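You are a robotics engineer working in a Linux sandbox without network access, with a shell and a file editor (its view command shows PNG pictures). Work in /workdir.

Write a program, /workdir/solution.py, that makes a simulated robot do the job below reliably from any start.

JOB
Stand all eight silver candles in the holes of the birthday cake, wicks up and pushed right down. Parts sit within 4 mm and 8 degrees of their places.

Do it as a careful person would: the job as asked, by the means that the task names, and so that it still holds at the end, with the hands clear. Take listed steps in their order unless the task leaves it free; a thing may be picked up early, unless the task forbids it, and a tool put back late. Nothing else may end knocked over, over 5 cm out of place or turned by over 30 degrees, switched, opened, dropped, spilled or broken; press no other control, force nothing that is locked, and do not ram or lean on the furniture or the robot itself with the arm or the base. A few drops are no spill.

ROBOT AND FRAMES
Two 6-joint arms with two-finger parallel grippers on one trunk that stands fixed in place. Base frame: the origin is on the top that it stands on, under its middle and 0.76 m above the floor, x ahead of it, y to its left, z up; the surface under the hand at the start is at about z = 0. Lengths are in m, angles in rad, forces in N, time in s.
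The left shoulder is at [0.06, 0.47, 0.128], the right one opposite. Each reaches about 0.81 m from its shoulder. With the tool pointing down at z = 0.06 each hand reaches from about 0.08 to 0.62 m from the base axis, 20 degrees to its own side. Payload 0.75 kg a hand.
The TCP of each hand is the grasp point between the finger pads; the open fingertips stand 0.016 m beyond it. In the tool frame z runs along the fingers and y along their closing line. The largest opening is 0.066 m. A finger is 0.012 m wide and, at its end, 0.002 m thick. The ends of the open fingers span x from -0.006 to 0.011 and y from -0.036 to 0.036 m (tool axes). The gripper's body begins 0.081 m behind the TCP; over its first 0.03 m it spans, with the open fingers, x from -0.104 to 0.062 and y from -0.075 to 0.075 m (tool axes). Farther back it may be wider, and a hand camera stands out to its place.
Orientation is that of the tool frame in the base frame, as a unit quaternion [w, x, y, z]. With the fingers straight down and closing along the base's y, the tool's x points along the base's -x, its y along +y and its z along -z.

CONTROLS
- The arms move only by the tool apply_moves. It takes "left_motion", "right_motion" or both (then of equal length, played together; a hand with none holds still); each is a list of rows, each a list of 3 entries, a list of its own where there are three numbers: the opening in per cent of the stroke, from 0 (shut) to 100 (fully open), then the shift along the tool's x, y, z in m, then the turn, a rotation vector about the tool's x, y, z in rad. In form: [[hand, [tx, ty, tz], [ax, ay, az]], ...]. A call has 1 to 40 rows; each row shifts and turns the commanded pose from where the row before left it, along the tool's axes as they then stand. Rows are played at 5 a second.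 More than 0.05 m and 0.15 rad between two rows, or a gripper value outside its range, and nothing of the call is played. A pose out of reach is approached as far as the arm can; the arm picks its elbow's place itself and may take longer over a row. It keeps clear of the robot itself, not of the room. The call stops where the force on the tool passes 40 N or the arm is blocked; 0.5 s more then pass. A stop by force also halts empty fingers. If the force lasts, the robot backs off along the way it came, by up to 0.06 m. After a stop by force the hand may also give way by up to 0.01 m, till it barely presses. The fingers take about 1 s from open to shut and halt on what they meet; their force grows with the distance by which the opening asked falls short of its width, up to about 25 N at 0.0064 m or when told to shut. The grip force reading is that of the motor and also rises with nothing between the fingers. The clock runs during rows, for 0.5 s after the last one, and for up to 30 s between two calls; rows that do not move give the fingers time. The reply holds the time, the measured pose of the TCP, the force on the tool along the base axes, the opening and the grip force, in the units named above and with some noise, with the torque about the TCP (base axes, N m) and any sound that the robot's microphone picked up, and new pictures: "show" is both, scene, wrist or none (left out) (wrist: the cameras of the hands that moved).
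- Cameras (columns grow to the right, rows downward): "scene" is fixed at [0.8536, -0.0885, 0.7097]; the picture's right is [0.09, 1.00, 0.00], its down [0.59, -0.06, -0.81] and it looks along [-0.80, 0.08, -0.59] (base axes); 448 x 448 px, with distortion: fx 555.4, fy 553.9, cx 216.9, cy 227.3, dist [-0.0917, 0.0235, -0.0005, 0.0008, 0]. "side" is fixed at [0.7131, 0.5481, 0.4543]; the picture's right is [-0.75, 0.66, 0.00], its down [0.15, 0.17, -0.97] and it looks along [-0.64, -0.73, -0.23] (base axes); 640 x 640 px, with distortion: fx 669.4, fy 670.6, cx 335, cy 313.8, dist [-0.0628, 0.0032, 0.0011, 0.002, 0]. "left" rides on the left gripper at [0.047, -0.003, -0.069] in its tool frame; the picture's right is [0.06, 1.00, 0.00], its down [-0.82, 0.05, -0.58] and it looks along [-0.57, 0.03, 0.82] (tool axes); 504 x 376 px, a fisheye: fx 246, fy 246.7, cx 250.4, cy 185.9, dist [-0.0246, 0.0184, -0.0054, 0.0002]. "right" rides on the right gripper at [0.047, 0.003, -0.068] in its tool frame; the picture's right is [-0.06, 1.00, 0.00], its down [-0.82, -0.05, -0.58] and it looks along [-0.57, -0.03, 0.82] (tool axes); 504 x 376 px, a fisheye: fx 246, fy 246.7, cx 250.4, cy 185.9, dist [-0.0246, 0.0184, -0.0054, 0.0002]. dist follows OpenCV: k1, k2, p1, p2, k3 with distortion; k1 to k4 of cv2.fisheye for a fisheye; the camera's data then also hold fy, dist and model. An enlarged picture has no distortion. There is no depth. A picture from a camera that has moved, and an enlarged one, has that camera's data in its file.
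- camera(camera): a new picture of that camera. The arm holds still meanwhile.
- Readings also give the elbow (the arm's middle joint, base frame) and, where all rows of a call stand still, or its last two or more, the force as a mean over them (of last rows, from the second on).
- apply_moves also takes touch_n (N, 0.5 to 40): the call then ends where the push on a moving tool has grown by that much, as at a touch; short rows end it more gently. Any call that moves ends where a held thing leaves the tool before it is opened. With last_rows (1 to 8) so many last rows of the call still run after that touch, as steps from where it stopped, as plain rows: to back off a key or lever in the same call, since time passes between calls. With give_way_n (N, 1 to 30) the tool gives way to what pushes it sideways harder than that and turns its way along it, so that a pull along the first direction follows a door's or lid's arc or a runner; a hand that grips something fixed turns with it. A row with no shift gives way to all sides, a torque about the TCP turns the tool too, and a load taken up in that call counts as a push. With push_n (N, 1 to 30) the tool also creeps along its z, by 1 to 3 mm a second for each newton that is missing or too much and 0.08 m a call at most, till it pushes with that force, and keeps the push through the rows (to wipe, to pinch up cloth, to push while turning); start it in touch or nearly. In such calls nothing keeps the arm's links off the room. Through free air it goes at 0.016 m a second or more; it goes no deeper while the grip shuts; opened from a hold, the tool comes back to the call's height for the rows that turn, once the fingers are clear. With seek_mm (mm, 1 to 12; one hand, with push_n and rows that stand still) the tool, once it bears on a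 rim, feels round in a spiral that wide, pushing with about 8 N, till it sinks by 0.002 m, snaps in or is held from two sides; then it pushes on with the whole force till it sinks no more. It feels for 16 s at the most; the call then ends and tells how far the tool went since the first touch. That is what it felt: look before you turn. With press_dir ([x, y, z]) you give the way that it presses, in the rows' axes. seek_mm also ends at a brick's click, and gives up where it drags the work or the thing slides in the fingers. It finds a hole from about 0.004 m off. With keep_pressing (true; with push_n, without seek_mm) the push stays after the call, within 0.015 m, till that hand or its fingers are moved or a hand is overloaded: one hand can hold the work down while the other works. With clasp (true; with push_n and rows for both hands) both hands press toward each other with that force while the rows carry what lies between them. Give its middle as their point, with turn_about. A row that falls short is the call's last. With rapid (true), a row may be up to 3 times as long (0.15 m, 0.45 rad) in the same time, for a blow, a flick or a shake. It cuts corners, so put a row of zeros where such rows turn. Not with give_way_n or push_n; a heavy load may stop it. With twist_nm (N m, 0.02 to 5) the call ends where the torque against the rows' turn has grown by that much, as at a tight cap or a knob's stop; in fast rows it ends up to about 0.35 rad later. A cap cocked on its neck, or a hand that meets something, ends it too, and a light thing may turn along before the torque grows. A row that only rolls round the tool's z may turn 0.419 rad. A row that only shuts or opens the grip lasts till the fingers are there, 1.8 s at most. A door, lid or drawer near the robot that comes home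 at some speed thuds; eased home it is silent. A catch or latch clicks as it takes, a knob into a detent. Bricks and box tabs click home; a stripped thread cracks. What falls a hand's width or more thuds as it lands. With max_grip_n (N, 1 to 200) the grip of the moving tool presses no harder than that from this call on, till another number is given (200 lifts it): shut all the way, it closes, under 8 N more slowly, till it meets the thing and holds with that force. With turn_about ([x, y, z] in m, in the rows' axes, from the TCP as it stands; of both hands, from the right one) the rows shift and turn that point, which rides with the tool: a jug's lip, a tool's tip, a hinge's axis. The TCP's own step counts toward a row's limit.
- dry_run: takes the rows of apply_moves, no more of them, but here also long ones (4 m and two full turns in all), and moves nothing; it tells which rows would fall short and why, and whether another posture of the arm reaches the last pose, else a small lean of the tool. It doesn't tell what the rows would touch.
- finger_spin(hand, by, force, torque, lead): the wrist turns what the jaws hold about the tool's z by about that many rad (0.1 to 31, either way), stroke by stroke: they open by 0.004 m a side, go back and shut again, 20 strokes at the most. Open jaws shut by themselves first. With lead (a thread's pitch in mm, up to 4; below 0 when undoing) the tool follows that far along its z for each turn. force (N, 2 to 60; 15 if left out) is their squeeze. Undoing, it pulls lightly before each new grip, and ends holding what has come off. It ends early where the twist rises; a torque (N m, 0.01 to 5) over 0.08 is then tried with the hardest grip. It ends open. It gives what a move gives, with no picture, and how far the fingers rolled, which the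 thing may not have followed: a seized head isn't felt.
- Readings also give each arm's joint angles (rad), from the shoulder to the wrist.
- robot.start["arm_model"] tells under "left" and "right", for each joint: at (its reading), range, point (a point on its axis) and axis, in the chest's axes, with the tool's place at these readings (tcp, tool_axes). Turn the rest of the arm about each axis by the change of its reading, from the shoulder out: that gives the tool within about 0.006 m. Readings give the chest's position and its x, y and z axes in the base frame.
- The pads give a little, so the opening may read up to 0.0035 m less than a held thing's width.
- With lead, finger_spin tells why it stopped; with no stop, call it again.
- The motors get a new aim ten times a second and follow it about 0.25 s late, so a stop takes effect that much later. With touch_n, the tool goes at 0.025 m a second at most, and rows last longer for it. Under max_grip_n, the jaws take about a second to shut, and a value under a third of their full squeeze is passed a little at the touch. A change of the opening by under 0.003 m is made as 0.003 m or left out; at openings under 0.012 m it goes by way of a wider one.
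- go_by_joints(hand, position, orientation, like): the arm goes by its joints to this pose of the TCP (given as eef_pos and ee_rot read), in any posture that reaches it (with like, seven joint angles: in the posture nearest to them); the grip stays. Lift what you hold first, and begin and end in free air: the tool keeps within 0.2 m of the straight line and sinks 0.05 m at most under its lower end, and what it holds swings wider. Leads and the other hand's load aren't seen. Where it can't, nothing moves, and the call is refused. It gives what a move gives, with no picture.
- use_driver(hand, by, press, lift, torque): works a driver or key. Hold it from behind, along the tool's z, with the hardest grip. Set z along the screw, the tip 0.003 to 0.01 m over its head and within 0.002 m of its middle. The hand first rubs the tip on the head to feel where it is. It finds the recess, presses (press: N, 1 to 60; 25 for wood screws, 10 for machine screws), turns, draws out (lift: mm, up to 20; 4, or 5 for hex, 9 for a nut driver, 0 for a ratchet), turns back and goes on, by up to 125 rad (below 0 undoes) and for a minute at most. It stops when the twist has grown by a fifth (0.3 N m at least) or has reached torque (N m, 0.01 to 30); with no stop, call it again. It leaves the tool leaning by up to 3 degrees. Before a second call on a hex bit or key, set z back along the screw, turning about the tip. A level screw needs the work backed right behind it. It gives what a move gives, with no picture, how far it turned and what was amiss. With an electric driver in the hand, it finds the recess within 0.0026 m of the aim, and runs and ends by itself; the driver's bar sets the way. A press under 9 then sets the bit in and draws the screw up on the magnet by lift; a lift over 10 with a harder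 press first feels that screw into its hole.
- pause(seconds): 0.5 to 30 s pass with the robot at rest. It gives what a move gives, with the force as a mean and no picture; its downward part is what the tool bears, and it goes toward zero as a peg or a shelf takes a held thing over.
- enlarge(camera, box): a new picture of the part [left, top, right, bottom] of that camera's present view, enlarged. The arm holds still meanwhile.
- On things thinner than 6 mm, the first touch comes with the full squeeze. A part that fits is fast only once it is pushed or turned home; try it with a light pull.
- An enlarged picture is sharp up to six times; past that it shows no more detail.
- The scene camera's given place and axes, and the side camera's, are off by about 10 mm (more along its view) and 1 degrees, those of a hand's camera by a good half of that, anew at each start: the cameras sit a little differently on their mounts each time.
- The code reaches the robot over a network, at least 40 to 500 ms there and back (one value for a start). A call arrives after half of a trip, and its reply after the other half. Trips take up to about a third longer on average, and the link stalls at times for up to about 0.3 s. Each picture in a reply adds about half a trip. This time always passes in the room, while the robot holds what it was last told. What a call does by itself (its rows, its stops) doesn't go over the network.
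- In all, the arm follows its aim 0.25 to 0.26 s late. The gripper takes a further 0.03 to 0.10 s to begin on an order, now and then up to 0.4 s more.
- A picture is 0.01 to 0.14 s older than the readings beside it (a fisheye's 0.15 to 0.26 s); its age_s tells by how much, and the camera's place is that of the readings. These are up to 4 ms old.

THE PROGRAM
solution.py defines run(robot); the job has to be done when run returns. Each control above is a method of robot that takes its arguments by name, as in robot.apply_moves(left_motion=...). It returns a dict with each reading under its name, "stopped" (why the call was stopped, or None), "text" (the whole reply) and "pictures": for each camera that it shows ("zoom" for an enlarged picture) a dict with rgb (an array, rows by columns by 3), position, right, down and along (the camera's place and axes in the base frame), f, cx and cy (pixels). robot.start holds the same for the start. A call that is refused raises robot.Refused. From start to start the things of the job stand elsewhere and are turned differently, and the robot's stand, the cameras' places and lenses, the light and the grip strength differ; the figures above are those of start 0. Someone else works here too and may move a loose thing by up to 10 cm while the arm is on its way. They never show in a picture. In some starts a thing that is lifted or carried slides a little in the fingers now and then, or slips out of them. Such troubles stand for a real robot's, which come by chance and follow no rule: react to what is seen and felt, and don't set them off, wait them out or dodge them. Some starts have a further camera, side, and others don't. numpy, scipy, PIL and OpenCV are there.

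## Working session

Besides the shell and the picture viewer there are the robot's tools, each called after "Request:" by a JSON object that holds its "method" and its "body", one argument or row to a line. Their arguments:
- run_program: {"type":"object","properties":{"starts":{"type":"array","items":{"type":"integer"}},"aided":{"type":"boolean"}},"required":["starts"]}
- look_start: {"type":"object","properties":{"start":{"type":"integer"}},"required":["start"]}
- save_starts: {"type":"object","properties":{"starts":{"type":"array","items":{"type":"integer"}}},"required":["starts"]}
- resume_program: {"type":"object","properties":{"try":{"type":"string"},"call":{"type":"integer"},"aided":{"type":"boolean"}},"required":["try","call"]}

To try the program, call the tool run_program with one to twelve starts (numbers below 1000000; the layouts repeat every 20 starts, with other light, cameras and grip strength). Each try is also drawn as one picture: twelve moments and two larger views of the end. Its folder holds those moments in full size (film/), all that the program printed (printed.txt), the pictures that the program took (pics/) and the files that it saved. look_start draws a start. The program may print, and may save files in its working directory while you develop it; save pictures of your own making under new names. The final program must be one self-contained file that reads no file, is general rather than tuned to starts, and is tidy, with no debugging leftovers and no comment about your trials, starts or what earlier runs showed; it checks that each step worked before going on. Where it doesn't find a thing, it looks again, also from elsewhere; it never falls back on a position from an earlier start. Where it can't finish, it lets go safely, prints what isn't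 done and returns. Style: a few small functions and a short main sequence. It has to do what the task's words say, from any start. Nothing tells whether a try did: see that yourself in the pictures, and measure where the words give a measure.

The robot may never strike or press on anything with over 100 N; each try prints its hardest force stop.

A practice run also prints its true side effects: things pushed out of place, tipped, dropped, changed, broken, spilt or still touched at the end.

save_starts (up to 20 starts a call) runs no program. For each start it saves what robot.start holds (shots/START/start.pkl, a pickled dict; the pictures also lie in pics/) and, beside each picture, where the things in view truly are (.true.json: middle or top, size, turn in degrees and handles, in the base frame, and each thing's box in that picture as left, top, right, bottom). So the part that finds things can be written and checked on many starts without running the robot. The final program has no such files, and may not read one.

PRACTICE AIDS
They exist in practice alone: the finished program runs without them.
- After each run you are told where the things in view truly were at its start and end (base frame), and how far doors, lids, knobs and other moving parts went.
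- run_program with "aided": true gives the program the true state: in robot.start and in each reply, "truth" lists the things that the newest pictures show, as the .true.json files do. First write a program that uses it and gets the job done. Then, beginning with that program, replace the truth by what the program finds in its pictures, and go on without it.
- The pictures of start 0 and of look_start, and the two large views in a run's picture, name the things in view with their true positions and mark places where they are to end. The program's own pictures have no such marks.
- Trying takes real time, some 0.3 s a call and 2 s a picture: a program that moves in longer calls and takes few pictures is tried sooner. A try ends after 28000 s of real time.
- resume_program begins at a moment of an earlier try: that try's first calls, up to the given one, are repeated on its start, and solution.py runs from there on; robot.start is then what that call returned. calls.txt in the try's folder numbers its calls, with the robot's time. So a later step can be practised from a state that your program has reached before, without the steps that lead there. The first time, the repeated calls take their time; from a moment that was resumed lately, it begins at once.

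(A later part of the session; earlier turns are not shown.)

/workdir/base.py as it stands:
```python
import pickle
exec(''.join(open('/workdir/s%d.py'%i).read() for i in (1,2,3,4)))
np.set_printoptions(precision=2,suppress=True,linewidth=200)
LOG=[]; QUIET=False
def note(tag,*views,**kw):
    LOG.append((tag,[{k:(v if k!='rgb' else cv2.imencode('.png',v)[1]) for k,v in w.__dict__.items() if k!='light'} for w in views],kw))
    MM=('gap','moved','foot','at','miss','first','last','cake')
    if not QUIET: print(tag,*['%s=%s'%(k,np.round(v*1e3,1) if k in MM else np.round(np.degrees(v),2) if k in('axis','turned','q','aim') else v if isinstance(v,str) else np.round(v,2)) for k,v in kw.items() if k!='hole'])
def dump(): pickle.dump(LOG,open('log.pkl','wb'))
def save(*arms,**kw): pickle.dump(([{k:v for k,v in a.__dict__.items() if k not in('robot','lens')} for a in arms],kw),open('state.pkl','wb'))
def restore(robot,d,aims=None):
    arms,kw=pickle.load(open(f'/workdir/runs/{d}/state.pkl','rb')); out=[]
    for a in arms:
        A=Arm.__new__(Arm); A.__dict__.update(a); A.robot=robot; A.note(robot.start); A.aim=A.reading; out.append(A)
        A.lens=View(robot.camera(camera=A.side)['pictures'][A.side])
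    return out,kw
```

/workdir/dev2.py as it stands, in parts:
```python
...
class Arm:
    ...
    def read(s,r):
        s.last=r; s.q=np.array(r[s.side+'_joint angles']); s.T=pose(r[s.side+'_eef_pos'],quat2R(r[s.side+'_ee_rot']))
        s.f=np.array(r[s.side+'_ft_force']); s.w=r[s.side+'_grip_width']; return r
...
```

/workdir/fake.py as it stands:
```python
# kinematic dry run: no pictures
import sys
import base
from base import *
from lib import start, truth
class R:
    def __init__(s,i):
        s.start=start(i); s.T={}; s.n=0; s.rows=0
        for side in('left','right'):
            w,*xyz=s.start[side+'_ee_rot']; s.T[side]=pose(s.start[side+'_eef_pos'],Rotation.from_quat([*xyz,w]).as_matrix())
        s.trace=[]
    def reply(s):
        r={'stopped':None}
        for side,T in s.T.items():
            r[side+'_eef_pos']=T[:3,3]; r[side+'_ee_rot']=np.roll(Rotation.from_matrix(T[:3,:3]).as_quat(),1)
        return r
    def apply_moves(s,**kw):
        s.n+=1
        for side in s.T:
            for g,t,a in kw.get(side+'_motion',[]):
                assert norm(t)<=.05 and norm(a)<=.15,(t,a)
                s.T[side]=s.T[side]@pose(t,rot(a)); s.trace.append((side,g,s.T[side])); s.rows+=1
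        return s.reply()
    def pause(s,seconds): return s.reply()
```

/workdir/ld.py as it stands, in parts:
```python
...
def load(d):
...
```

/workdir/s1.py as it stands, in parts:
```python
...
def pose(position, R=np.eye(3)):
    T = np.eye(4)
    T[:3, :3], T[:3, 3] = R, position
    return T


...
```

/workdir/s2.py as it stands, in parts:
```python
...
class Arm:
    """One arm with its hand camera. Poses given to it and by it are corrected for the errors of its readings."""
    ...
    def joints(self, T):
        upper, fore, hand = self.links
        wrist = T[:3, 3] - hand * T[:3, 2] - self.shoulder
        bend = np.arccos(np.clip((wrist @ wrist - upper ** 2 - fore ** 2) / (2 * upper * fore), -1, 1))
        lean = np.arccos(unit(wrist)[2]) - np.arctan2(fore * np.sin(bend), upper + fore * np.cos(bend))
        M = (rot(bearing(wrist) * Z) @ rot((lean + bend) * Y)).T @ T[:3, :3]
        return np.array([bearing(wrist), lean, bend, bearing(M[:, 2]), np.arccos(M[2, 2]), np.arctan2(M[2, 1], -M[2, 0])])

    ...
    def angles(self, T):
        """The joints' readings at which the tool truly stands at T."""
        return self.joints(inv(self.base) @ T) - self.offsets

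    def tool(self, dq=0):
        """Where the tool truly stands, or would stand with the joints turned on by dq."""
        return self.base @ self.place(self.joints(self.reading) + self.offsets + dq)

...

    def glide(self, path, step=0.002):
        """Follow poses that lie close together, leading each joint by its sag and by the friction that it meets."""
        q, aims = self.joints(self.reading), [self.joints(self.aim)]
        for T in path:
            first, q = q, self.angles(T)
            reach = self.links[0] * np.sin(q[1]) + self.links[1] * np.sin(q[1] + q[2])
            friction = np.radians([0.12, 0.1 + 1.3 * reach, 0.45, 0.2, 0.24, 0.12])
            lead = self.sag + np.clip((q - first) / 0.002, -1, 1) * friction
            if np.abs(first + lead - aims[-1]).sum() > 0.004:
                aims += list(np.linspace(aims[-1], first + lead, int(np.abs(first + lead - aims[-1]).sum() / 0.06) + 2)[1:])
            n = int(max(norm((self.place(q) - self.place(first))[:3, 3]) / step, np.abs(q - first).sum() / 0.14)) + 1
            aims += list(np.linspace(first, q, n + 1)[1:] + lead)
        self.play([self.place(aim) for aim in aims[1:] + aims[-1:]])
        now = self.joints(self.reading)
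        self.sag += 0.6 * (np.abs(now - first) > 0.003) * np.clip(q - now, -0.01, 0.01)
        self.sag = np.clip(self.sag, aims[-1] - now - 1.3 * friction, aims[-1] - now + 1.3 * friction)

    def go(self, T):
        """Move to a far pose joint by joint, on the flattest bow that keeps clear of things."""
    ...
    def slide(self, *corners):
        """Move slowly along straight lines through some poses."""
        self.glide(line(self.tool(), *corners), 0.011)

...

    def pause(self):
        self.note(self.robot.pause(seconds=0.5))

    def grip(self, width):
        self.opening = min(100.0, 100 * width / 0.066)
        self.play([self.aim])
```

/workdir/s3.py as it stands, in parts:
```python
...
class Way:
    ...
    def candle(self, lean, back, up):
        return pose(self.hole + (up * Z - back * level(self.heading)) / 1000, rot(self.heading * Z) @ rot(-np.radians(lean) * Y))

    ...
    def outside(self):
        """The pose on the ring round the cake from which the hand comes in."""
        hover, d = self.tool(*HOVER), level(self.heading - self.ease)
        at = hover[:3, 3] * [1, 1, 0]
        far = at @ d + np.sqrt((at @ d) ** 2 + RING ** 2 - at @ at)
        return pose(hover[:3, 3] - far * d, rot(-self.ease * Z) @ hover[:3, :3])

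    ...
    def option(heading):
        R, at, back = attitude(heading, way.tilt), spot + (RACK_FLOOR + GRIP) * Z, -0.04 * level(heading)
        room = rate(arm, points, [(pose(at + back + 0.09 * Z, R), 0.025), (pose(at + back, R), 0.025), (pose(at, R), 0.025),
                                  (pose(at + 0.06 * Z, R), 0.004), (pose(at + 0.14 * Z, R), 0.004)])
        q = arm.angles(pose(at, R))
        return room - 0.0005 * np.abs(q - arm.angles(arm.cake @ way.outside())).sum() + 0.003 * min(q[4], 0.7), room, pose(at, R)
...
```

View /workdir/runs/029_start20/film.png

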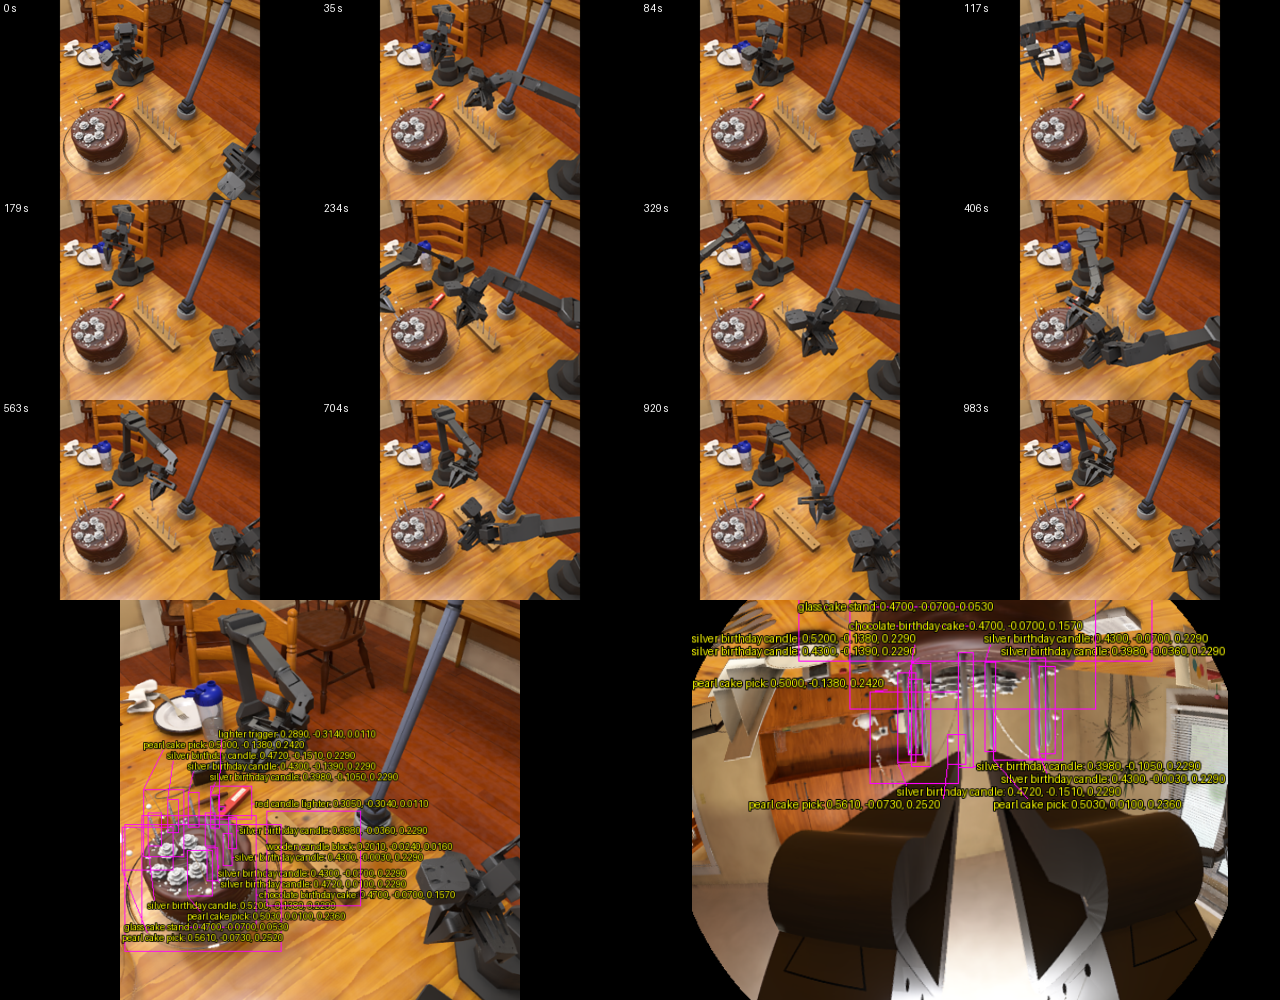

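```bash
cd /workdir
mkdir -p bak && cp s1.py s2.py s3.py s4.py bak/ ; for s in 20 24; do echo == $s; grep -E "^(hole|dip|standing|glance|learn|survey)" runs/029_start$s/printed.txt | cut -c1-110; done
```

```text
== 20
learn side=left n=5 misfit=0.56 cake=[468.4 -69.1  -0. ]
learn side=right n=7 misfit=0.38 cake=[467.5 -68.7  -0. ]
survey first=[ 195.5 -169.5    0. ] last=[197.6 124.5   0. ] scores=[1.33 1.91 2.03 1.98 2.   1.65 1.39 1.17]
hole name=H
glance scores=[0.73] slide=1.75 match=0.88 foot=[ 522.3 -262.6  205.8] axis=[  0.92 -19.11  54.01]
dip depth=0.98 miss=[ 2.8 -3.5 -0. ]
dip depth=0.23 miss=[ 2.3 -4.4 -0. ]
dip depth=4.63 miss=[ 0.8 -0.4 -0. ]
standing high=-1.25 match=0.83 scores=[0.42] foot=[  0.2   0.1 -26. ] axis=[ 0.08  0.04 57.3 ]
hole name=G
glance scores=[0.6] slide=0.25 match=0.83 foot=[266.3 -44.2 204.9] axis=[-17.5   -6.62  54.15]
dip depth=3.59 miss=[-0.7 -0.2 -0. ]
standing high=0.0 match=0.82 scores=[0.51] foot=[ -0.1   0.3 -26. ] axis=[ 0.29 -0.91 57.29]
hole name=F
glance scores=[0.52] slide=-0.75 match=0.9 foot=[ 309.  -195.7  208.5] axis=[-17.46  -6.4   54.2 ]
dip depth=5.49 miss=[ 0.  -0.2 -0.1]
standing high=-2.0 match=0.79 scores=[0.49] foot=[  0.1  -0.3 -26. ] axis=[ 0.08 -0.27 57.3 ]
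hole name=E
glance scores=[0.5] slide=-2.75 match=0.86 foot=[265.8 -44.2 208.1] axis=[-18.17  -4.48  54.15]
dip depth=2.63 miss=[-0.2  0.  -0. ]
standing high=-1.25 match=0.76 scores=[0.55] foot=[  0.  -0. -26.] axis=[ 0.45 -1.5  57.27]
hole name=D
glance scores=[0.59] slide=-3.0 match=0.9 foot=[ 270.9 -111.2  210.5] axis=[-18.5   -4.58  54.03]
dip depth=4.73 miss=[-0.4  0.5 -0.1]
standing high=-0.75 match=0.57 scores=[0.53] foot=[ -0.5   1.6 -26. ] axis=[ 0.9  -2.84 57.22]
hole name=C
glance scores=[0.57] slide=-2.5 match=0.9 foot=[ 292.  -174.4  210.5] axis=[-17.82  -5.6   54.16]
dip depth=3.55 miss=[-0.6  0.3 -0. ]
standing high=-1.5 match=0.8 scores=[0.49] foot=[  0.3  -1.  -26. ] axis=[ 0.06 -0.18 57.3 ]
hole name=B
glance scores=[0.56] slide=-3.5 match=0.89 foot=[265.  -71.4 210.4] axis=[-17.61  -5.01  54.29]
dip depth=3.72 miss=[-0.3  0.6 -0.1]
standing high=1.5 match=0.57 scores=[0.47] foot=[ -0.7   2.1 -25.9] axis=[ 1.23 -3.93 57.15]
hole name=A
glance scores=[0.61] slide=0.0 match=0.9 foot=[ 274.5 -139.4  210. ] axis=[-17.65  -6.21  54.16]
dip depth=4.31 miss=[ 0.1  0.2 -0.1]
standing high=-1.75 match=0.83 scores=[0.5] foot=[  0.3  -0.8 -26. ] axis=[-0.02  0.06 57.3 ]
== 24
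learn side=left n=5 misfit=0.39 cake=[ 474.6 -168.9    0. ]
learn side=right n=7 misfit=0.36 cake=[ 474.1 -169.1   -0. ]
survey first=[ 207.5 -199.5    0. ] last=[246.4  91.9   0. ] scores=[1.65 1.53 2.4  2.03 2.02 2.08 1.53 1.62]
hole name=H
glance scores=[0.77] slide=2.75 match=0.89 foot=[ 535.6 -360.9  201.8] axis=[  1.34 -18.85  54.09]
dip depth=-0.86 miss=[ 1.5 -3.6  0. ]
dip depth=2.45 miss=[ 1.2 -0.1 -0. ]
standing high=-2.75 match=0.85 scores=[0.45] foot=[ -1.2  -0.6 -26. ] axis=[ 1.17  0.62 57.28]
hole name=G
glance scores=[0.58] slide=-1.5 match=0.89 foot=[ 274.  -144.6  212.3] axis=[-17.38  -7.13  54.13]
dip depth=6.85 miss=[-0.1  0.2 -0.1]
standing high=-2.0 match=0.81 scores=[0.51] foot=[  0.1  -0.2 -26. ] axis=[ 0.1  -0.29 57.29]
hole name=F
glance scores=[0.56] slide=-2.75 match=0.83 foot=[ 311.7 -285.9  209.3] axis=[-17.73  -4.88  54.27]
dip depth=2.95 miss=[ 1.   0.2 -0. ]
standing high=-2.5 match=0.82 scores=[0.46] foot=[ -0.1   0.5 -26. ] axis=[ 0.29 -1.1  57.28]
hole name=E
glance scores=[0.54] slide=3.25 match=0.89 foot=[ 271.  -146.8  207.5] axis=[-17.55  -5.83  54.23]
dip depth=0.82 miss=[ 0.   0.2 -0. ]
dip depth=4.39 miss=[-0.4  0.3 -0. ]
standing high=-1.25 match=0.77 scores=[0.49] foot=[  0.2  -0.5 -26. ] axis=[ 0.09 -0.26 57.3 ]
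hole name=D
glance scores=[0.6] slide=0.25 match=0.88 foot=[ 279.3 -215.8  207.3] axis=[-17.63  -5.26  54.26]
dip depth=2.81 miss=[-0.   0.4 -0. ]
standing high=-1.0 match=0.83 scores=[0.52] foot=[ -0.2   0.5 -26. ] axis=[ 0.13 -0.41 57.29]
hole name=C
glance scores=[0.62] slide=0.25 match=0.9 foot=[ 301.9 -272.3  208.4] axis=[-17.59  -5.58  54.24]
dip depth=4.06 miss=[-0.7  0.1 -0. ]
standing high=-2.5 match=0.76 scores=[0.49] foot=[ -0.    0.1 -26. ] axis=[ 0.25 -0.79 57.29]
hole name=B
glance scores=[0.56] slide=2.5 match=0.89 foot=[ 271.6 -172.9  209.1] axis=[-17.72  -6.4   54.11]
dip depth=1.41 miss=[ 0.2  0.4 -0. ]
dip depth=1.99 miss=[-0.1  0.7 -0. ]
standing high=-1.25 match=0.82 scores=[0.46] foot=[  0.2  -0.6 -26. ] axis=[ 0.03 -0.09 57.3 ]
hole name=A
glance scores=[0.6] slide=-1.75 match=0.89 foot=[ 285.  -235.2  209.8] axis=[-17.48  -6.78  54.14]
dip depth=3.8 miss=[-0.1  0.5 -0. ]
standing high=-1.25 match=0.79 scores=[0.55] foot=[ -0.1   0.4 -26. ] axis=[ 0.38 -1.07 57.28]
```

```bash
cd /workdir; for s in 20 24; do echo == $s; sed -n '/name=H/,/name=G/p' runs/029_start$s/printed.txt | grep -E "^(stage|measure|dip|way)" | cut -c1-150 | awk '/^stage/{printf "%s", substr($0,10); next}{print ""; printf "%s ", $0}' | sed 's/  */ /g'; done
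```

```text
== 20

way room=3.32 angles=[112. 62. 22.92] 
measure match=0.88 rest=-0.7 gap=[ 0. 1.7 -2.6] axis=[ 8.29 -18.51 53.59] scores=[0.6 0.66] foot=[-0.1 2.8 13.5] [-0.3 -0.1 -4.5][-0.4 -0.8 1.7][-0.9 -0.1 -0.7][-0.7 0.6 -3.4][0.5 0.2 3.1][-1.2 -1.2 1.2]
measure match=0.88 rest=0.0 gap=[ 1.1 -2.4 -1.1] axis=[ 1.39 -5.28 57.04] scores=[0.66 0.62] foot=[ 2.8 -3.4 -1. ] 
dip depth=0.98 miss=[ 2.8 -3.5 -0. ] 
measure match=0.88 rest=0.3 gap=[ 0.7 -1.6 1.6] axis=[ 6.69 -15.64 54.71] scores=[0.59 0.65] foot=[-0.6 0.7 15.3] [ 0.3 0.1 -5. ][ 1.1 0.9 -0.1][-0.2 -0.9 2.3][-0.5 -0.5 -2.1][0.5 1.2 3.3][-2.1 -1.2 0.6]
measure match=0.88 rest=0.0 gap=[ 1. -3.2 0.6] axis=[ 1.94 -4.71 57.07] scores=[0.65 0.59] foot=[ 2.3 -4.4 -0.2] 
dip depth=0.23 miss=[ 2.3 -4.4 -0. ] 
measure match=0.87 rest=-1.1 gap=[ 1.3 -2.7 0.5] axis=[ 5.92 -14.07 55.22] scores=[0.61 0.65] foot=[-0.9 0.1 12.9] [1.5 0.6 0.5][ 0.5 -0.4 4.3][-0.4 -0. -1.9][-0.6 -0.4 -2.1][1.8 0.3 0.3][ 1. -0. -2.5]
measure match=0.88 rest=0.0 gap=[0.2 0.1 0.8] axis=[ 3.2 -7.22 56.75] scores=[0.65 0.63] foot=[ 0.5 0.2 -4.6] 
dip depth=4.63 miss=[ 0.8 -0.4 -0. ] [-0.2 -0.4 -0.5][-0.6 0.1 0.6][-0.9 0.7 -1.2][-0.5 -0.4 1.2]== 24

way room=5.43 angles=[115. 62. 22.92] 
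measure match=0.89 rest=-1.9 gap=[-0.7 2.2 -2.3] axis=[ 8.11 -18.29 53.69] scores=[0.71 0.65] foot=[-0.7 5.3 11.9] [-1.2 -0.7 -2. ][-1.7 -0.1 -3.6][-1.1 -0.2 0.7][ 0.8 -0.8 3. ][0.4 0.8 1. ][-0.6 -0.6 -0.8]
measure match=0.86 rest=0.0 gap=[ 0.4 -3.2 0.1] axis=[ 3.8 -4.23 57.01] scores=[0.59 0.6 ] foot=[ 1.5 -3.7 0.9] 
dip depth=-0.86 miss=[ 1.5 -3.6 0. ] 
measure match=0.86 rest=0.1 gap=[ 1. -1.8 0.2] axis=[ 7.15 -15.49 54.7 ] scores=[0.7 0.68] foot=[-0.1 1.3 12. ] [ 0.2 -0.3 0.3][-0.1 -0.5 1.5][ 0. 0.7 -0.9][-0.4 0.5 -2.5][ 1. 0.5 -0.1][-0. -0.8 1. ]
measure match=0.89 rest=0.0 gap=[ 0.1 1.2 -0.2] axis=[ 2.56 -8.07 56.67] scores=[0.66 0.62] foot=[ 1.1 0.3 -2.4] 
dip depth=2.45 miss=[ 1.2 -0.1 -0. ] [-1.4 -0.3 0.9][ 0.1 -0.8 3.6][ 0.3 1.4 -3. ][ 0.5 1. -1.1]
```

```bash
cd /workdir && cp flow.py flow_run.py && cat > flow.py <<'EOF'
from base import *
import base
def run(robot):
  base.QUIET=True
  hand=Arm(robot,'right'); hand.grip(0)
  hand.cake=pose(hand.shoulder*[1,1,0],rot(-0.6*Z))@pose([0.47,-0.07,0]-hand.shoulder*[1,1,0])
  way=Way(HOLES[0],np.radians(112),np.radians(62),0.4)
  hand.go(hand.cake@way.outside())
  out=[]
  def rec(tag,T):
    q=hand.joints(hand.reading); out.append((tag,hand.angles(T),hand.joints(hand.aim),q,hand.sag.copy(),rot(-way.heading*Z)@(inv(hand.cake)@(hand.tool()-0)@inv(way.hold)-inv(hand.cake)@T@inv(way.hold))[:3,3]))
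  for k in range(4):
    T=hand.cake@way.tool(*HOVER); hand.slide(T); rec('hover',T)
    robot.pause(seconds=8); hand.pause(); rec('wait',T)
    for st in DIP+SINK:
      T=hand.cake@way.tool(*st); hand.glide([T]); rec(str(st),T)
    hand.slide(hand.cake@way.outside())
  pickle.dump(out,open('out.pkl','wb'))
EOF
```

```text
(no output)
```

Request:
{"method": "run_program", "body": {
  "starts": [20],
  "aided": true
}}

```text
start 20: the program ran to its end; ended at 173 s after 59 calls; force stops 0; side effects: none; picture: runs/030_start20/film.png
truly, at the start (base frame, m): silver birthday candle middle [0.203, 0.124, 0.072], turned 179.0 degrees; silver birthday candle middle [0.202, 0.082, 0.072], turned 179.0 degrees; silver birthday candle middle [0.202, 0.04, 0.072], turned 179.0 degrees; silver birthday candle middle [0.201, -0.002, 0.072], turned 179.0 degrees; silver birthday candle middle [0.2, -0.044, 0.072], turned 179.0 degrees; silver birthday candle middle [0.199, -0.086, 0.072], turned 179.0 degrees; silver birthday candle middle [0.199, -0.128, 0.072], turned 179.0 degrees; silver birthday candle middle [0.198, -0.17, 0.072], turned 179.0 degrees; pearl cake pick middle [0.496, -0.138, 0.242], turned -90.0 degrees; pearl cake pick middle [0.496, 0.01, 0.237], turned 90.0 degrees; chocolate birthday cake middle [0.47, -0.07, 0.157], turned 0.0 degrees; pearl cake pick middle [0.561, -0.066, 0.252], turned 0.0 degrees; greeting card middle [0.501, 0.52, 0.074], turned -85.0 degrees; black mobile phone middle [0.29, 0.44, 0.005], turned -80.0 degrees; phone side button middle [0.324, 0.408, 0.005], slid to -0.0 (shut 0.0, open 0.001); glass cake stand middle [0.47, -0.07, 0.053], turned 180.0 degrees
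truly, at the end (base frame, m): silver birthday candle middle [0.203, 0.124, 0.072], turned 179.0 degrees; silver birthday candle middle [0.202, 0.082, 0.072], turned 179.0 degrees; silver birthday candle middle [0.202, 0.04, 0.072], turned 179.0 degrees; silver birthday candle middle [0.201, -0.002, 0.072], turned 179.0 degrees; silver birthday candle middle [0.2, -0.044, 0.072], turned 179.0 degrees; silver birthday candle middle [0.199, -0.086, 0.072], turned 179.0 degrees; silver birthday candle middle [0.199, -0.128, 0.072], turned 179.0 degrees; silver birthday candle middle [0.198, -0.17, 0.072], turned 179.0 degrees; clean fork middle [0.56, -0.48, 0.008], turned -93.0 degrees; clean fork middle [0.595, -0.484, 0.008], turned -91.0 degrees; greeting card middle [0.501, 0.52, 0.074], turned -85.0 degrees; black mobile phone middle [0.29, 0.44, 0.005], turned -80.0 degrees; camera wrist strap middle [0.359, -0.473, 0.002]; phone side button middle [0.324, 0.408, 0.005], slid to -0.0 (shut 0.0, open 0.001); brass candle snuffer middle [0.348, -0.367, 0.018], turned -2.0 degrees; blue flip cap middle [0.172, -0.621, 0.197], turned to 170.0 degrees (shut 0.0, open 170.0)
truly, parts that move: phone side button slides from 0 (shut) to 1 (open) mm: -0 at the start, -0 to -0 on the way, -0 at the end; lighter trigger slides from 0 (shut) to 7 (open) mm: -0 at the start, -0 to -0 on the way, -0 at the end; blue flip cap turns from 0 (shut) to 170 (open) degrees: 170 at the start, 170 to 170 on the way, 170 at the end
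```

```bash
cd /workdir && cat > t20.py <<'EOF'
import pickle,sys,numpy as np
np.set_printoptions(precision=2,suppress=True,linewidth=200,floatmode='fixed',sign=' ')
o=pickle.load(open(f'runs/{sys.argv[1]}/out.pkl','rb')); pt=o[0][1]
for tag,t,a,q,s,e in o[int(sys.argv[2]):int(sys.argv[3])]:
    d=np.degrees; J=[1,2,3,4]
    print('%-16s'%tag.replace(' ',''),'dt',d(t-pt)[J],'lag',d(a-q)[J],'err',d(q-t)[J],(e*1e3).round(1)); pt=t
EOF
python t20.py 030_start20 0 24
```

```text
hover            dt [ 0.00  0.00  0.00  0.00] lag [ 0.08 -1.51 -0.28  0.13] err [ 0.43  0.71  0.29 -0.22] [ 1.30 -0.20 -6.20]
wait             dt [ 0.00  0.00  0.00  0.00] lag [-0.11 -1.23 -0.42  0.02] err [ 0.63  0.44  0.44 -0.10] [ 1.60 -0.40 -6.10]
(17.5,-2,10)     dt [-0.12  0.68 -1.59 -0.37] lag [-2.00 -0.21 -0.63 -0.56] err [ 0.62 -0.26  0.07  0.15] [-0.80 -0.20 -4.10]
(15.5,-2,5)      dt [-0.16 -0.18 -1.97 -0.33] lag [-2.11 -0.43 -0.69 -0.39] err [ 0.36 -0.04  0.09 -0.10] [-0.30 -1.60 -2.80]
(13.5,-2,2)      dt [-0.15 -0.56 -1.92 -0.24] lag [-1.89 -0.13 -0.78 -0.17] err [-0.08 -1.12  0.13 -0.26] [ 0.20 -2.60  6.50]
(12,-1.8,-0.2)   dt [-0.09 -0.44 -1.44 -0.15] lag [-1.39 -0.82 -0.71 -0.02] err [ 0.18  0.81 -0.02  0.21] [ 0.30  1.70 -5.60]
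(10,2,-1.1)      dt [ 0.07 -1.32 -1.86  0.33] lag [-1.69 -0.57 -0.76  0.01] err [-0.17 -0.68  0.04  0.06] [-0.10 -0.50  4.90]
(7.5,1,-3.5)     dt [-0.14 -0.94 -2.40 -0.24] lag [-0.88 -1.04 -0.77  0.11] err [ 0.08  0.13  0.02 -0.55] [-0.50 -2.50 -1.30]
(4,0,-7)         dt [-0.10 -1.38 -3.39 -0.21] lag [-1.85 -1.39 -0.99  0.35] err [ 0.03  0.49  0.23  0.02] [ 0.60  0.90 -1.90]
(1,0,-12)        dt [-0.08 -0.74 -2.97 -0.21] lag [-1.76 -0.67 -1.02 -0.14] err [-0.01 -0.58  0.08  0.02] [-0.10 -0.80  3.20]
(0,0,-17)        dt [-0.16  0.66 -1.07 -0.42] lag [-1.44 -0.65 -0.63  0.11] err [-0.38  0.64 -0.35 -0.24] [ 0.60  1.10 -0.70]
(0,0,-22)        dt [-0.18  1.28 -0.11 -0.51] lag [-0.31 -0.31 -0.48 -0.29] err [ 0.35 -0.04  0.11  0.30] [-0.30  0.80 -2.80]
hover            dt [  1.11   2.92  18.72   2.36] lag [ 0.12 -1.80 -0.37  0.39] err [-0.38  0.61  0.03 -0.23] [ 1.10  0.60  0.80]
wait             dt [ 0.00  0.00  0.00  0.00] lag [-0.19 -1.30 -0.52  0.17] err [-0.08  0.12  0.18 -0.01] [ 1.40  0.40  0.90]
(17.5,-2,10)     dt [-0.12  0.68 -1.59 -0.37] lag [-1.16 -0.47 -0.91 -0.16] err [-0.00 -0.29  0.15 -0.00] [ 0.10 -0.20  2.00]
(15.5,-2,5)      dt [-0.16 -0.18 -1.97 -0.33] lag [-1.82 -0.39 -0.82 -0.39] err [ 0.13 -0.21 -0.03  0.23] [-1.40  0.20 -0.30]
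(13.5,-2,2)      dt [-0.15 -0.56 -1.92 -0.24] lag [-1.80 -0.23 -0.79 -0.58] err [ 0.12 -1.19 -0.04  0.26] [-0.40 -0.70  4.40]
(12,-1.8,-0.2)   dt [-0.09 -0.44 -1.44 -0.15] lag [-1.84 -0.37 -0.73 -0.24] err [ 0.16  0.19 -0.07 -0.27] [-0.10 -1.00 -2.60]
(10,2,-1.1)      dt [ 0.07 -1.32 -1.86  0.33] lag [-1.23 -0.56 -0.76 -0.13] err [-0.26 -0.64  0.00  0.26] [-0.30 -0.00  5.40]
(7.5,1,-3.5)     dt [-0.14 -0.94 -2.40 -0.24] lag [-0.38 -0.50 -0.83 -0.25] err [ 0.49 -0.35  0.07 -0.25] [ 0.00 -2.20 -2.60]
(4,0,-7)         dt [-0.10 -1.38 -3.39 -0.21] lag [-1.84 -0.62 -0.95 -0.11] err [ 0.02 -0.02  0.15  0.08] [ 0.30  0.20  0.40]
(1,0,-12)        dt [-0.08 -0.74 -2.97 -0.21] lag [-1.67 -0.19 -0.93 -0.44] err [-0.03 -0.44  0.04  0.08] [-0.60 -0.70  2.50]
(0,0,-17)        dt [-0.16  0.66 -1.07 -0.42] lag [-1.85  0.08 -0.90 -0.38] err [ 0.02  0.45 -0.02 -0.02] [-1.40  0.50 -2.50]
(0,0,-22)        dt [-0.18  1.28 -0.11 -0.51] lag [-1.90 -0.34 -0.79 -0.31] err [ 0.06  0.60 -0.07 -0.08] [ 0.30  1.30 -3.80]
```

```bash
cd /workdir && python - <<'EOF'
s=open('s2.py').read()
s=s.replace('''            reach = self.links[0] * np.sin(q[1]) + self.links[1] * np.sin(q[1] + q[2])
            friction = np.radians([0.12, 0.1 + 1.3 * reach, 0.45, 0.2, 0.24, 0.12])
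''','''            friction = self.friction(q)
''')
s=s.replace('''    def glide(self''','''    def friction(self, q):
        """How far each joint's aim must lead it before it moves."""
        reach = self.links[0] * np.sin(q[1]) + self.links[1] * np.sin(q[1] + q[2])
        return np.radians([0.12, 0.1 + 1.3 * reach, 0.45, 0.2, 0.24, 0.12])

    def glide(self''')
s=s.replace('''    def pause(self''','''    def steer(self, candle):
        """Bring the held candle near a pose close by; joints that would stick and slip for little gain stay still."""
        def gap(T, dq=0):
            return (np.c_[T[:3, 3], 0.015 * T[:3, 2]] - (self.tool(dq) @ inv(self.hold))[:3, [3, 2]] * [1, 0.015]).ravel()
        J = np.array([gap(candle) - gap(candle, dq) for dq in 1e-4 * np.eye(6)]).T / 1e-4
        scatter, options = 0.5 * self.friction(self.joints(self.reading)) * norm(J, axis=0), []
        for used in np.ndindex(*[2] * 6):
            K = J * used
            dq = np.linalg.solve(K.T @ K + 0.01 ** 2 * np.eye(6), K.T @ gap(candle))
            options.append((norm(np.r_[gap(candle, dq), scatter * used, 0.01 * dq]), dq))
        self.glide([self.tool(min(options, key=lambda option: option[0])[1])])

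    def pause(self''')
open('s2.py','w').write(s)
EOF
cat > flow.py <<'EOF'
from base import *
import base
HOVER=(17,-2,18)
ST=[(15,-2,10),(13.5,-2,5),(12.5,-2,2),(12,-1.8,-0.2),(11,2,-1.2),(10,1,-4),(8,0.3,-7),(3,0,-12),(0,0,-17),(0,0,-22)]
def run(robot):
  base.QUIET=True
  hand=Arm(robot,'right'); hand.grip(0); out=[]
  for turn,way in ((-0.6,Way(HOLES[0],np.radians(112),np.radians(62),0.4)),(0,Way(HOLES[4]+.05*Z,np.radians(16),np.radians(55),0))):
    hand.hold=None
    hand.cake=pose(hand.shoulder*[1,1,0],rot(turn*Z))@pose([0.47,-0.07,0]-hand.shoulder*[1,1,0])
    hand.go(hand.cake@way.outside()); hand.hold=way.hold
    def rec(tag,st):
      T=hand.cake@way.tool(*st); c=inv(hand.cake)@hand.tool()@inv(way.hold); R=rot(-way.heading*Z)
      out.append((tag,hand.angles(T),hand.joints(hand.aim),hand.joints(hand.reading),hand.sag.copy(),R@(c-way.candle(*st))[:3,3],np.degrees(R@c[:3,2])[:2]))
    for k in range(4):
      hand.slide(hand.cake@way.tool(*HOVER)); rec('hover',HOVER)
      robot.pause(seconds=8); hand.pause(); rec('wait',HOVER)
      for st in ST:
        hand.steer(hand.cake@way.candle(*st)); rec(str(st),st)
      hand.slide(hand.cake@way.outside())
    hand.go(HOME)
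  pickle.dump(out,open('out.pkl','wb'))
EOF
cat > t20.py <<'EOF'
import pickle,sys,numpy as np
np.set_printoptions(precision=1,suppress=True,linewidth=200,floatmode='fixed',sign=' ')
o=pickle.load(open(f'runs/{sys.argv[1]}/out.pkl','rb')); pq=o[0][3]; n=int(sys.argv[2]); d=np.degrees
for tag,t,a,q,s,e,l in o[n:2*n]+o[5*n:6*n]:
    print('%-14s'%tag.replace(' ',''),'dq',d(q-pq),'lag',d(a-q)[:5],(e*1e3),l); pq=q
E=np.array([x[5] for x in o]).reshape(2,-1,n,3)*1e3
for h in E:
  for k in range(3): print('uvz'[k],'rms',np.sqrt((h[...,k]**2).mean(0)),'max',np.abs(h[:,3:,k]).max().round(1))
EOF
```

```text
(no output)
```

Request:
{"method": "run_program", "body": {
  "starts": [20],
  "aided": true
}}

```text
start 20: the program ran to its end; ended at 360 s after 119 calls; force stops 0; side effects: none; picture: runs/031_start20/film.png
truly, at the start (base frame, m): silver birthday candle middle [0.203, 0.124, 0.072], turned 179.0 degrees; silver birthday candle middle [0.202, 0.082, 0.072], turned 179.0 degrees; silver birthday candle middle [0.202, 0.04, 0.072], turned 179.0 degrees; silver birthday candle middle [0.201, -0.002, 0.072], turned 179.0 degrees; silver birthday candle middle [0.2, -0.044, 0.072], turned 179.0 degrees; silver birthday candle middle [0.199, -0.086, 0.072], turned 179.0 degrees; silver birthday candle middle [0.199, -0.128, 0.072], turned 179.0 degrees; silver birthday candle middle [0.198, -0.17, 0.072], turned 179.0 degrees; pearl cake pick middle [0.496, -0.138, 0.242], turned -90.0 degrees; pearl cake pick middle [0.496, 0.01, 0.237], turned 90.0 degrees; chocolate birthday cake middle [0.47, -0.07, 0.157], turned 0.0 degrees; pearl cake pick middle [0.561, -0.066, 0.252], turned 0.0 degrees; greeting card middle [0.501, 0.52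, 0.074], turned -85.0 degrees; black mobile phone middle [0.29, 0.44, 0.005], turned -80.0 degrees; phone side button middle [0.324, 0.408, 0.005], slid to -0.0 (shut 0.0, open 0.001); glass cake stand middle [0.47, -0.07, 0.053], turned 180.0 degrees
truly, at the end (base frame, m): silver birthday candle middle [0.203, 0.124, 0.072], turned 179.0 degrees; silver birthday candle middle [0.202, 0.082, 0.072], turned 179.0 degrees; silver birthday candle middle [0.202, 0.04, 0.072], turned 179.0 degrees; silver birthday candle middle [0.201, -0.002, 0.072], turned 179.0 degrees; silver birthday candle middle [0.2, -0.044, 0.072], turned 179.0 degrees; silver birthday candle middle [0.199, -0.086, 0.072], turned 179.0 degrees; silver birthday candle middle [0.199, -0.128, 0.072], turned 179.0 degrees; silver birthday candle middle [0.198, -0.17, 0.072], turned 179.0 degrees; pearl cake pick middle [0.496, -0.138, 0.242], turned -90.0 degrees; chocolate birthday cake middle [0.47, -0.07, 0.157], turned 0.0 degrees; greeting card middle [0.501, 0.52, 0.074], turned -85.0 degrees; lighter safety slide middle [0.285, -0.28, 0.011], slid to -0.0 (shut 0.0, open 0.008); red candle lighter middle [0.305, -0.304, 0.011], turned 20.0 degrees; black mobile phone middle [0.29, 0.44, 0.005], turned -80.0 degrees; lighter trigger middle [0.289, -0.314, 0.011], slid to -0.0 (shut 0.0, open 0.007); phone side button middle [0.324, 0.408, 0.005], slid to -0.0 (shut 0.0, open 0.001)
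truly, parts that move: phone side button slides from 0 (shut) to 1 (open) mm: -0 at the start, -0 to -0 on the way, -0 at the end; lighter trigger slides from 0 (shut) to 7 (open) mm: -0 at the start, -0 to -0 on the way, -0 at the end; blue flip cap turns from 0 (shut) to 170 (open) degrees: 170 at the start, 170 to 170 on the way, 170 at the end; camera power button slides from 0 (shut) to 2 (open) mm: -0 at the start, -0 to -0 on the way, -0 at the end; lighter safety slide slides from 0 (shut) to 8 (open) mm: -0 at the start, -0 to -0 on the way, -0 at the end
```

```bash
cd /workdir && python t20.py 031_start20 12
```

```text
hover          dq [ 0.0 -0.6 -0.9 -0.6  0.1  0.0] lag [ 0.2  0.1 -1.9 -0.4  0.4] [ 0.8 -0.4  0.8] [-16.7   0.4]
wait           dq [ 0.0  0.3 -0.4  0.1  0.2  0.1] lag [ 0.2 -0.2 -1.4 -0.6  0.2] [ 1.1 -0.4  0.9] [-16.8   0.4]
(15,-2,10)     dq [ 0.3 -0.0 -1.3 -2.4  0.3  0.5] lag [ 0.3 -0.8 -0.0 -0.8 -0.1] [-0.4  0.0  6.4] [-14.3   0.7]
(13.5,-2,5)    dq [ 0.6 -0.0 -0.3 -3.1 -0.3  0.2] lag [ 0.3 -0.8 -0.3 -0.9 -0.5] [-0.9  0.1  1.8] [-11.2   0.5]
(12.5,-2,2)    dq [ 0.4  0.0 -0.2 -1.4 -0.0 -1.0] lag [ 0.3 -0.9 -0.2 -0.9 -0.1] [-0.3 -0.3  0.8] [-9.9  1.4]
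(12,-1.8,-0.2) dq [ 0.2  0.0  0.1 -0.9 -0.3 -0.1] lag [ 0.3 -0.8 -0.4 -0.8  0.1] [ 0.4 -0.8 -0.5] [-9.1  1.4]
(11,2,-1.2)    dq [-0.4 -0.1  0.3 -0.4 -0.1  1.5] lag [ 0.0 -0.7 -0.6 -0.6  0.1] [-0.4 -0.1 -0.6] [-8.7  0.1]
(10,1,-4)      dq [ 0.3  0.1  0.1 -0.6 -0.0 -0.4] lag [ 0.2 -0.9 -0.5 -0.7  0.0] [ 0.5  0.3 -1.1] [-8.1  0.2]
(8,0.3,-7)     dq [ 0.1  0.0 -0.1 -0.5  0.0 -0.8] lag [ 0.3 -0.9 -0.4 -0.8 -0.0] [-0.4 -0.3  0.2] [-7.6  0.9]
(3,0,-12)      dq [ 0.4 -0.1  0.1 -1.4 -0.1 -0.5] lag [ 0.3 -0.8 -0.5 -0.8  0.1] [-0.1  0.2  0.5] [-6.2  1.1]
(0,0,-17)      dq [ 0.3  0.2 -0.2 -1.5 -0.4  0.7] lag [ 0.4 -1.0 -0.2 -1.0 -0.3] [-0.6 -0.6 -0.2] [-4.7  0.5]
(0,0,-22)      dq [ 0.6  0.0  0.0 -1.7  0.0 -0.4] lag [ 0.2 -1.0 -0.3 -0.7 -0.1] [ 0.7  0.5 -1.0] [-3.0  0.6]
hover          dq [  80.8  -40.3   51.8 -137.8  -50.0  174.1] lag [ 0.0  0.4 -0.5  0.0 -0.3] [ 0.4  0.2 -1.0] [-16.6  -0.1]
wait           dq [-0.1  0.1 -0.3  0.2 -0.3 -0.1] lag [ 0.1  0.3 -0.3 -0.1  0.0] [ 1.2  1.5  0.0] [-16.6  -0.4]
(15,-2,10)     dq [-0.7  0.1 -0.1  3.0 -0.9 -1.5] lag [ 0.1 -0.2  0.0  0.2 -0.0] [ 0.8  0.9  1.3] [-14.8  -1.3]
(13.5,-2,5)    dq [-0.8 -0.1  0.1  2.9 -1.2 -2.1] lag [ 0.2 -0.1 -0.2 -0.1  0.2] [-0.1  0.7 -0.2] [-12.9  -1.9]
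(12.5,-2,2)    dq [-0.2  0.0 -0.1  1.6 -0.3 -2.2] lag [-0.0 -0.2 -0.0 -0.2 -0.3] [-1.2 -0.0 -0.5] [-12.0  -1.2]
(12,-1.8,-0.2) dq [-0.5 -0.0  0.0  1.1 -1.1 -1.2] lag [ 0.0 -0.1 -0.1 -0.2 -0.1] [-0.1  0.6  0.1] [-11.5  -1.5]
(11,2,-1.2)    dq [ 0.4  0.0 -0.1  0.3  1.2 -1.2] lag [ 0.5 -0.2 -0.0 -0.7  0.4] [ 0.9 -1.4 -0.3] [-11.1  -0.1]
(10,1,-4)      dq [-0.2 -0.0  0.1  0.5 -1.0  0.0] lag [ 0.0 -0.1 -0.2  0.5 -0.0] [ 0.3  1.4  1.9] [-10.9  -0.9]
(8,0.3,-7)     dq [-1.0 -0.1  0.1  2.8 -1.4 -2.3] lag [ 0.2 -0.1 -0.2  0.1  0.4] [ 0.0  0.5 -0.1] [-9.4 -1.5]
(3,0,-12)      dq [-0.9  0.0  0.0  3.0 -1.3 -2.0] lag [ 0.2 -0.2 -0.1  0.1  0.3] [-0.3  0.5 -0.5] [-7.8 -2.5]
(0,0,-17)      dq [-0.8 -0.0  0.0  3.3 -0.9 -3.4] lag [ 0.1 -0.1 -0.1 -0.2 -0.1] [-1.3 -0.9 -0.8] [-6.2 -2.5]
(0,0,-22)      dq [-1.2 -0.0  0.1  3.8 -1.9 -3.5] lag [ 0.1 -0.1 -0.2 -0.2 -0.3] [-0.6 -0.8  0.0] [-4.7 -3.3]
u rms [ 1.0  1.2  0.4  0.9  0.2  0.6  0.5  0.6  0.5  0.3  0.6  0.7] max 1.6
v rms [ 0.8  0.9  0.3  0.5  0.5  0.6  0.4  0.3  0.3  0.4  0.7  0.7] max 1.2
z rms [ 3.4  3.4  3.9  1.7  1.8  1.7  1.8  1.1  0.7  2.7  1.5  1.0] max 4.1
u rms [ 1.5  2.1  0.5  0.6  1.3  0.5  1.0  1.1  0.6  0.5  1.0  0.4] max 2.2
v rms [ 0.9  1.8  0.8  0.9  0.4  0.8  1.0  1.3  0.6  0.8  0.7  0.8] max 2.1
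z rms [ 1.3  1.6  0.9  0.5  1.4  0.7  0.5  1.3  0.5  0.9  1.1  0.9] max 2.6
```

```bash
cd /workdir && cat > t21.py <<'EOF'
import pickle,sys,numpy as np
np.set_printoptions(precision=1,suppress=True,linewidth=200,floatmode='fixed',sign=' ')
G={}
for d in sys.argv[1:]:
    cur=[]
    for tag,v,kw in pickle.load(open(f'runs/{d}/log.pkl','rb')):
        if tag=='hole': name=kw['name']
        if tag=='stage': cur.append(kw['at']*1e3)
        elif cur: G.setdefault((name=='H',len(cur)),[]).append(cur); cur=[]
for k,v in G.items():
    v=np.array(v); print(k,len(v))
    for j in range(3): print('  ','uvz'[j],'mean',v[...,j].mean(0),'rms',np.sqrt((v[...,j]**2).mean(0)))
EOF
python t21.py 029_start20 029_start24; python - <<'EOF'
import pickle,numpy as np
np.set_printoptions(precision=1,suppress=True,linewidth=200,floatmode='fixed',sign=' ')
o=pickle.load(open('/workdir/runs/031_start20/out.pkl','rb')); d=np.degrees
for c in range(4):
    X=o[c*12:c*12+12]; q=d([x[3] for x in X]); a=d([x[2] for x in X])
    for j in (1,2): print(c,j,'dq',np.diff(q[:,j]),'lag',(a-q)[:,j])
    print('   z',np.array([x[5][2]*1e3 for x in X]))
EOF
```

```text
(True, 6) 5
   u mean [ 0.1 -0.1 -0.5 -0.3  0.9 -0.6] rms [ 0.9  1.0  0.7  0.6  1.0  1.2]
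   v mean [-0.1 -0.2 -0.1 -0.1  0.6 -0.8] rms [ 0.4  0.6  0.5  0.6  0.7  0.9]
   z mean [-2.1  0.7 -0.1 -1.4  1.5 -0.1] rms [ 3.1  2.7  1.5  2.7  2.1  1.4]
(True, 4) 2
   u mean [-0.8 -0.2 -0.3 -0.0] rms [ 1.0  0.4  0.7  0.5]
   v mean [-0.3 -0.4  1.0  0.3] rms [ 0.3  0.6  1.1  0.7]
   z mean [ 0.2  2.1 -2.1  0.1] rms [ 0.7  2.6  2.3  1.2]
(False, 6) 16
   u mean [-0.1 -0.3 -0.0  0.1  0.1 -0.2] rms [ 0.7  0.5  0.5  0.5  0.5  0.6]
   v mean [-0.3  0.7  0.3  0.3 -0.5  0.2] rms [ 1.1  1.1  0.9  0.9  0.8  0.5]
   z mean [-0.3 -0.1 -0.1  0.7 -0.3 -0.5] rms [ 1.4  0.9  0.6  0.8  0.9  1.0]
(False, 4) 14
   u mean [-0.2 -0.2  0.1  0.2] rms [ 0.7  0.6  0.6  0.6]
   v mean [-0.1 -0.3  0.2 -0.0] rms [ 0.5  0.5  0.7  0.5]
   z mean [-0.3 -0.6  0.4 -0.1] rms [ 0.7  0.8  0.9  1.0]
0 1 dq [ 0.2  0.1 -0.1  0.1  0.2 -0.1  0.3 -0.1  0.2 -0.3  0.2] lag [ 0.1 -0.0 -0.7 -0.4 -0.6 -0.8 -0.6 -1.0 -0.8 -1.0 -0.6 -1.0]
0 2 dq [-0.3 -0.9  0.2 -0.6 -0.6  0.1 -0.7  0.4  0.4 -2.3 -0.7] lag [-1.9 -1.6 -0.4 -1.1 -0.5 -0.1 -0.5  0.3 -0.4 -0.7 -2.1 -0.8]
   z [-6.7 -6.7  2.5  0.7  2.5  1.2 -0.1  0.1 -1.4 -3.6 -1.2  1.1]
1 1 dq [ 0.3 -0.0 -0.0  0.0  0.0 -0.1  0.1  0.0 -0.1  0.2  0.0] lag [ 0.1 -0.2 -0.8 -0.8 -0.9 -0.8 -0.7 -0.9 -0.9 -0.8 -1.0 -1.0]
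1 2 dq [-0.4 -1.3 -0.3 -0.2  0.1  0.3  0.1 -0.1  0.1 -0.2  0.0] lag [-1.9 -1.4 -0.0 -0.3 -0.2 -0.4 -0.6 -0.5 -0.4 -0.5 -0.2 -0.3]
   z [ 0.8  0.9  6.4  1.8  0.8 -0.5 -0.6 -1.1  0.2  0.5 -0.2 -1.0]
2 1 dq [ 0.1  0.2 -0.1 -0.1  0.1 -0.1  0.1 -0.0 -0.2  0.1  0.0] lag [-0.0 -0.2 -1.1 -1.0 -0.9 -1.1 -1.0 -1.1 -1.0 -0.8 -1.0 -0.9]
2 2 dq [-0.3 -0.7 -0.1  0.1  0.4 -0.6  0.2  0.0 -0.4  0.3 -0.1] lag [-1.4 -1.1 -0.1 -0.3 -0.6 -0.9 -0.1 -0.5 -0.5 -0.1 -0.6 -0.3]
   z [ 0.0  0.0  2.3  1.3  0.4 -2.7  3.6 -1.6 -0.3  4.1 -2.0  0.6]
3 1 dq [ 0.1 -0.0 -0.1  0.3 -0.3  0.1 -0.1  0.0  0.1  0.1 -0.3] lag [-0.5 -0.7 -1.2 -1.2 -1.5 -1.1 -1.3 -1.1 -1.3 -1.3 -1.3 -0.9]
3 2 dq [-0.2  0.6 -0.4 -1.0  0.3 -0.2  0.5  0.2 -0.1 -0.5  0.3] lag [-0.8 -0.5 -1.0 -0.4  0.5 -0.4 -0.0 -0.6 -0.6 -0.3  0.1 -0.4]
   z [ 0.3  0.3 -3.0  2.6  2.4  1.4  0.1 -1.3 -0.4 -0.7  1.8  1.2]
```

```bash
cd /workdir && python - <<'EOF'
import pickle,numpy as np
np.set_printoptions(precision=2,suppress=True,linewidth=200,floatmode='fixed',sign=' ')
o=pickle.load(open('/workdir/runs/031_start20/out.pkl','rb')); d=np.degrees
for name,X in (('H',o[:48]),('D',o[48:])):
    q=d([x[3] for x in X]); a=d([x[2] for x in X]); dq=np.diff(q,axis=0); lag=(a-q)[1:]; ok=np.array([x[0] not in('hover','wait') for x in X[1:]])
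    for j in range(6):
        out=[]
        for lo,hi in ((-99,-1),(-1,-.2),(-.2,.2),(.2,1),(1,99)):
            m=ok&(dq[:,j]>lo)&(dq[:,j]<=hi); out.append('%2d %5.2f+-%4.2f'%(m.sum(),lag[m,j].mean(),lag[m,j].std()) if m.sum()>1 else ' '*14)
        print(name,j,' | '.join(out))
EOF
```

```text
H 0                |  3  0.01+-0.04 | 10  0.25+-0.15 | 26  0.29+-0.05 |               
H 1                |  3 -0.90+-0.20 | 33 -0.95+-0.22 |  4 -1.06+-0.27 |               
H 2  2 -1.05+-1.04 | 15 -0.16+-0.30 | 14 -0.51+-0.20 |  9 -0.61+-0.19 |               
H 3 22 -0.86+-0.07 | 17 -0.79+-0.13 |                |                |               
H 4                |  7 -0.11+-0.29 | 30 -0.07+-0.10 |  3 -0.12+-0.23 |               
H 5  6 -0.03+-0.17 | 17 -0.12+-0.23 |  6 -0.04+-0.35 |  6  0.19+-0.29 |  5  0.14+-0.44
D 0 10  0.10+-0.09 | 25  0.11+-0.09 |                |  4  0.49+-0.07 |               
D 1                |                | 40 -0.13+-0.09 |                |               
D 2                |                | 40 -0.17+-0.08 |                |               
D 3                |                |  3 -0.00+-0.14 |  3 -0.04+-0.49 | 33 -0.16+-0.31
D 4 20  0.04+-0.21 | 15 -0.10+-0.12 |                |  2  0.51+-0.06 |  2  0.56+-0.12
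D 5 34 -0.11+-0.33 |  4 -0.45+-0.28 |  2 -0.52+-0.29 |                |               
```

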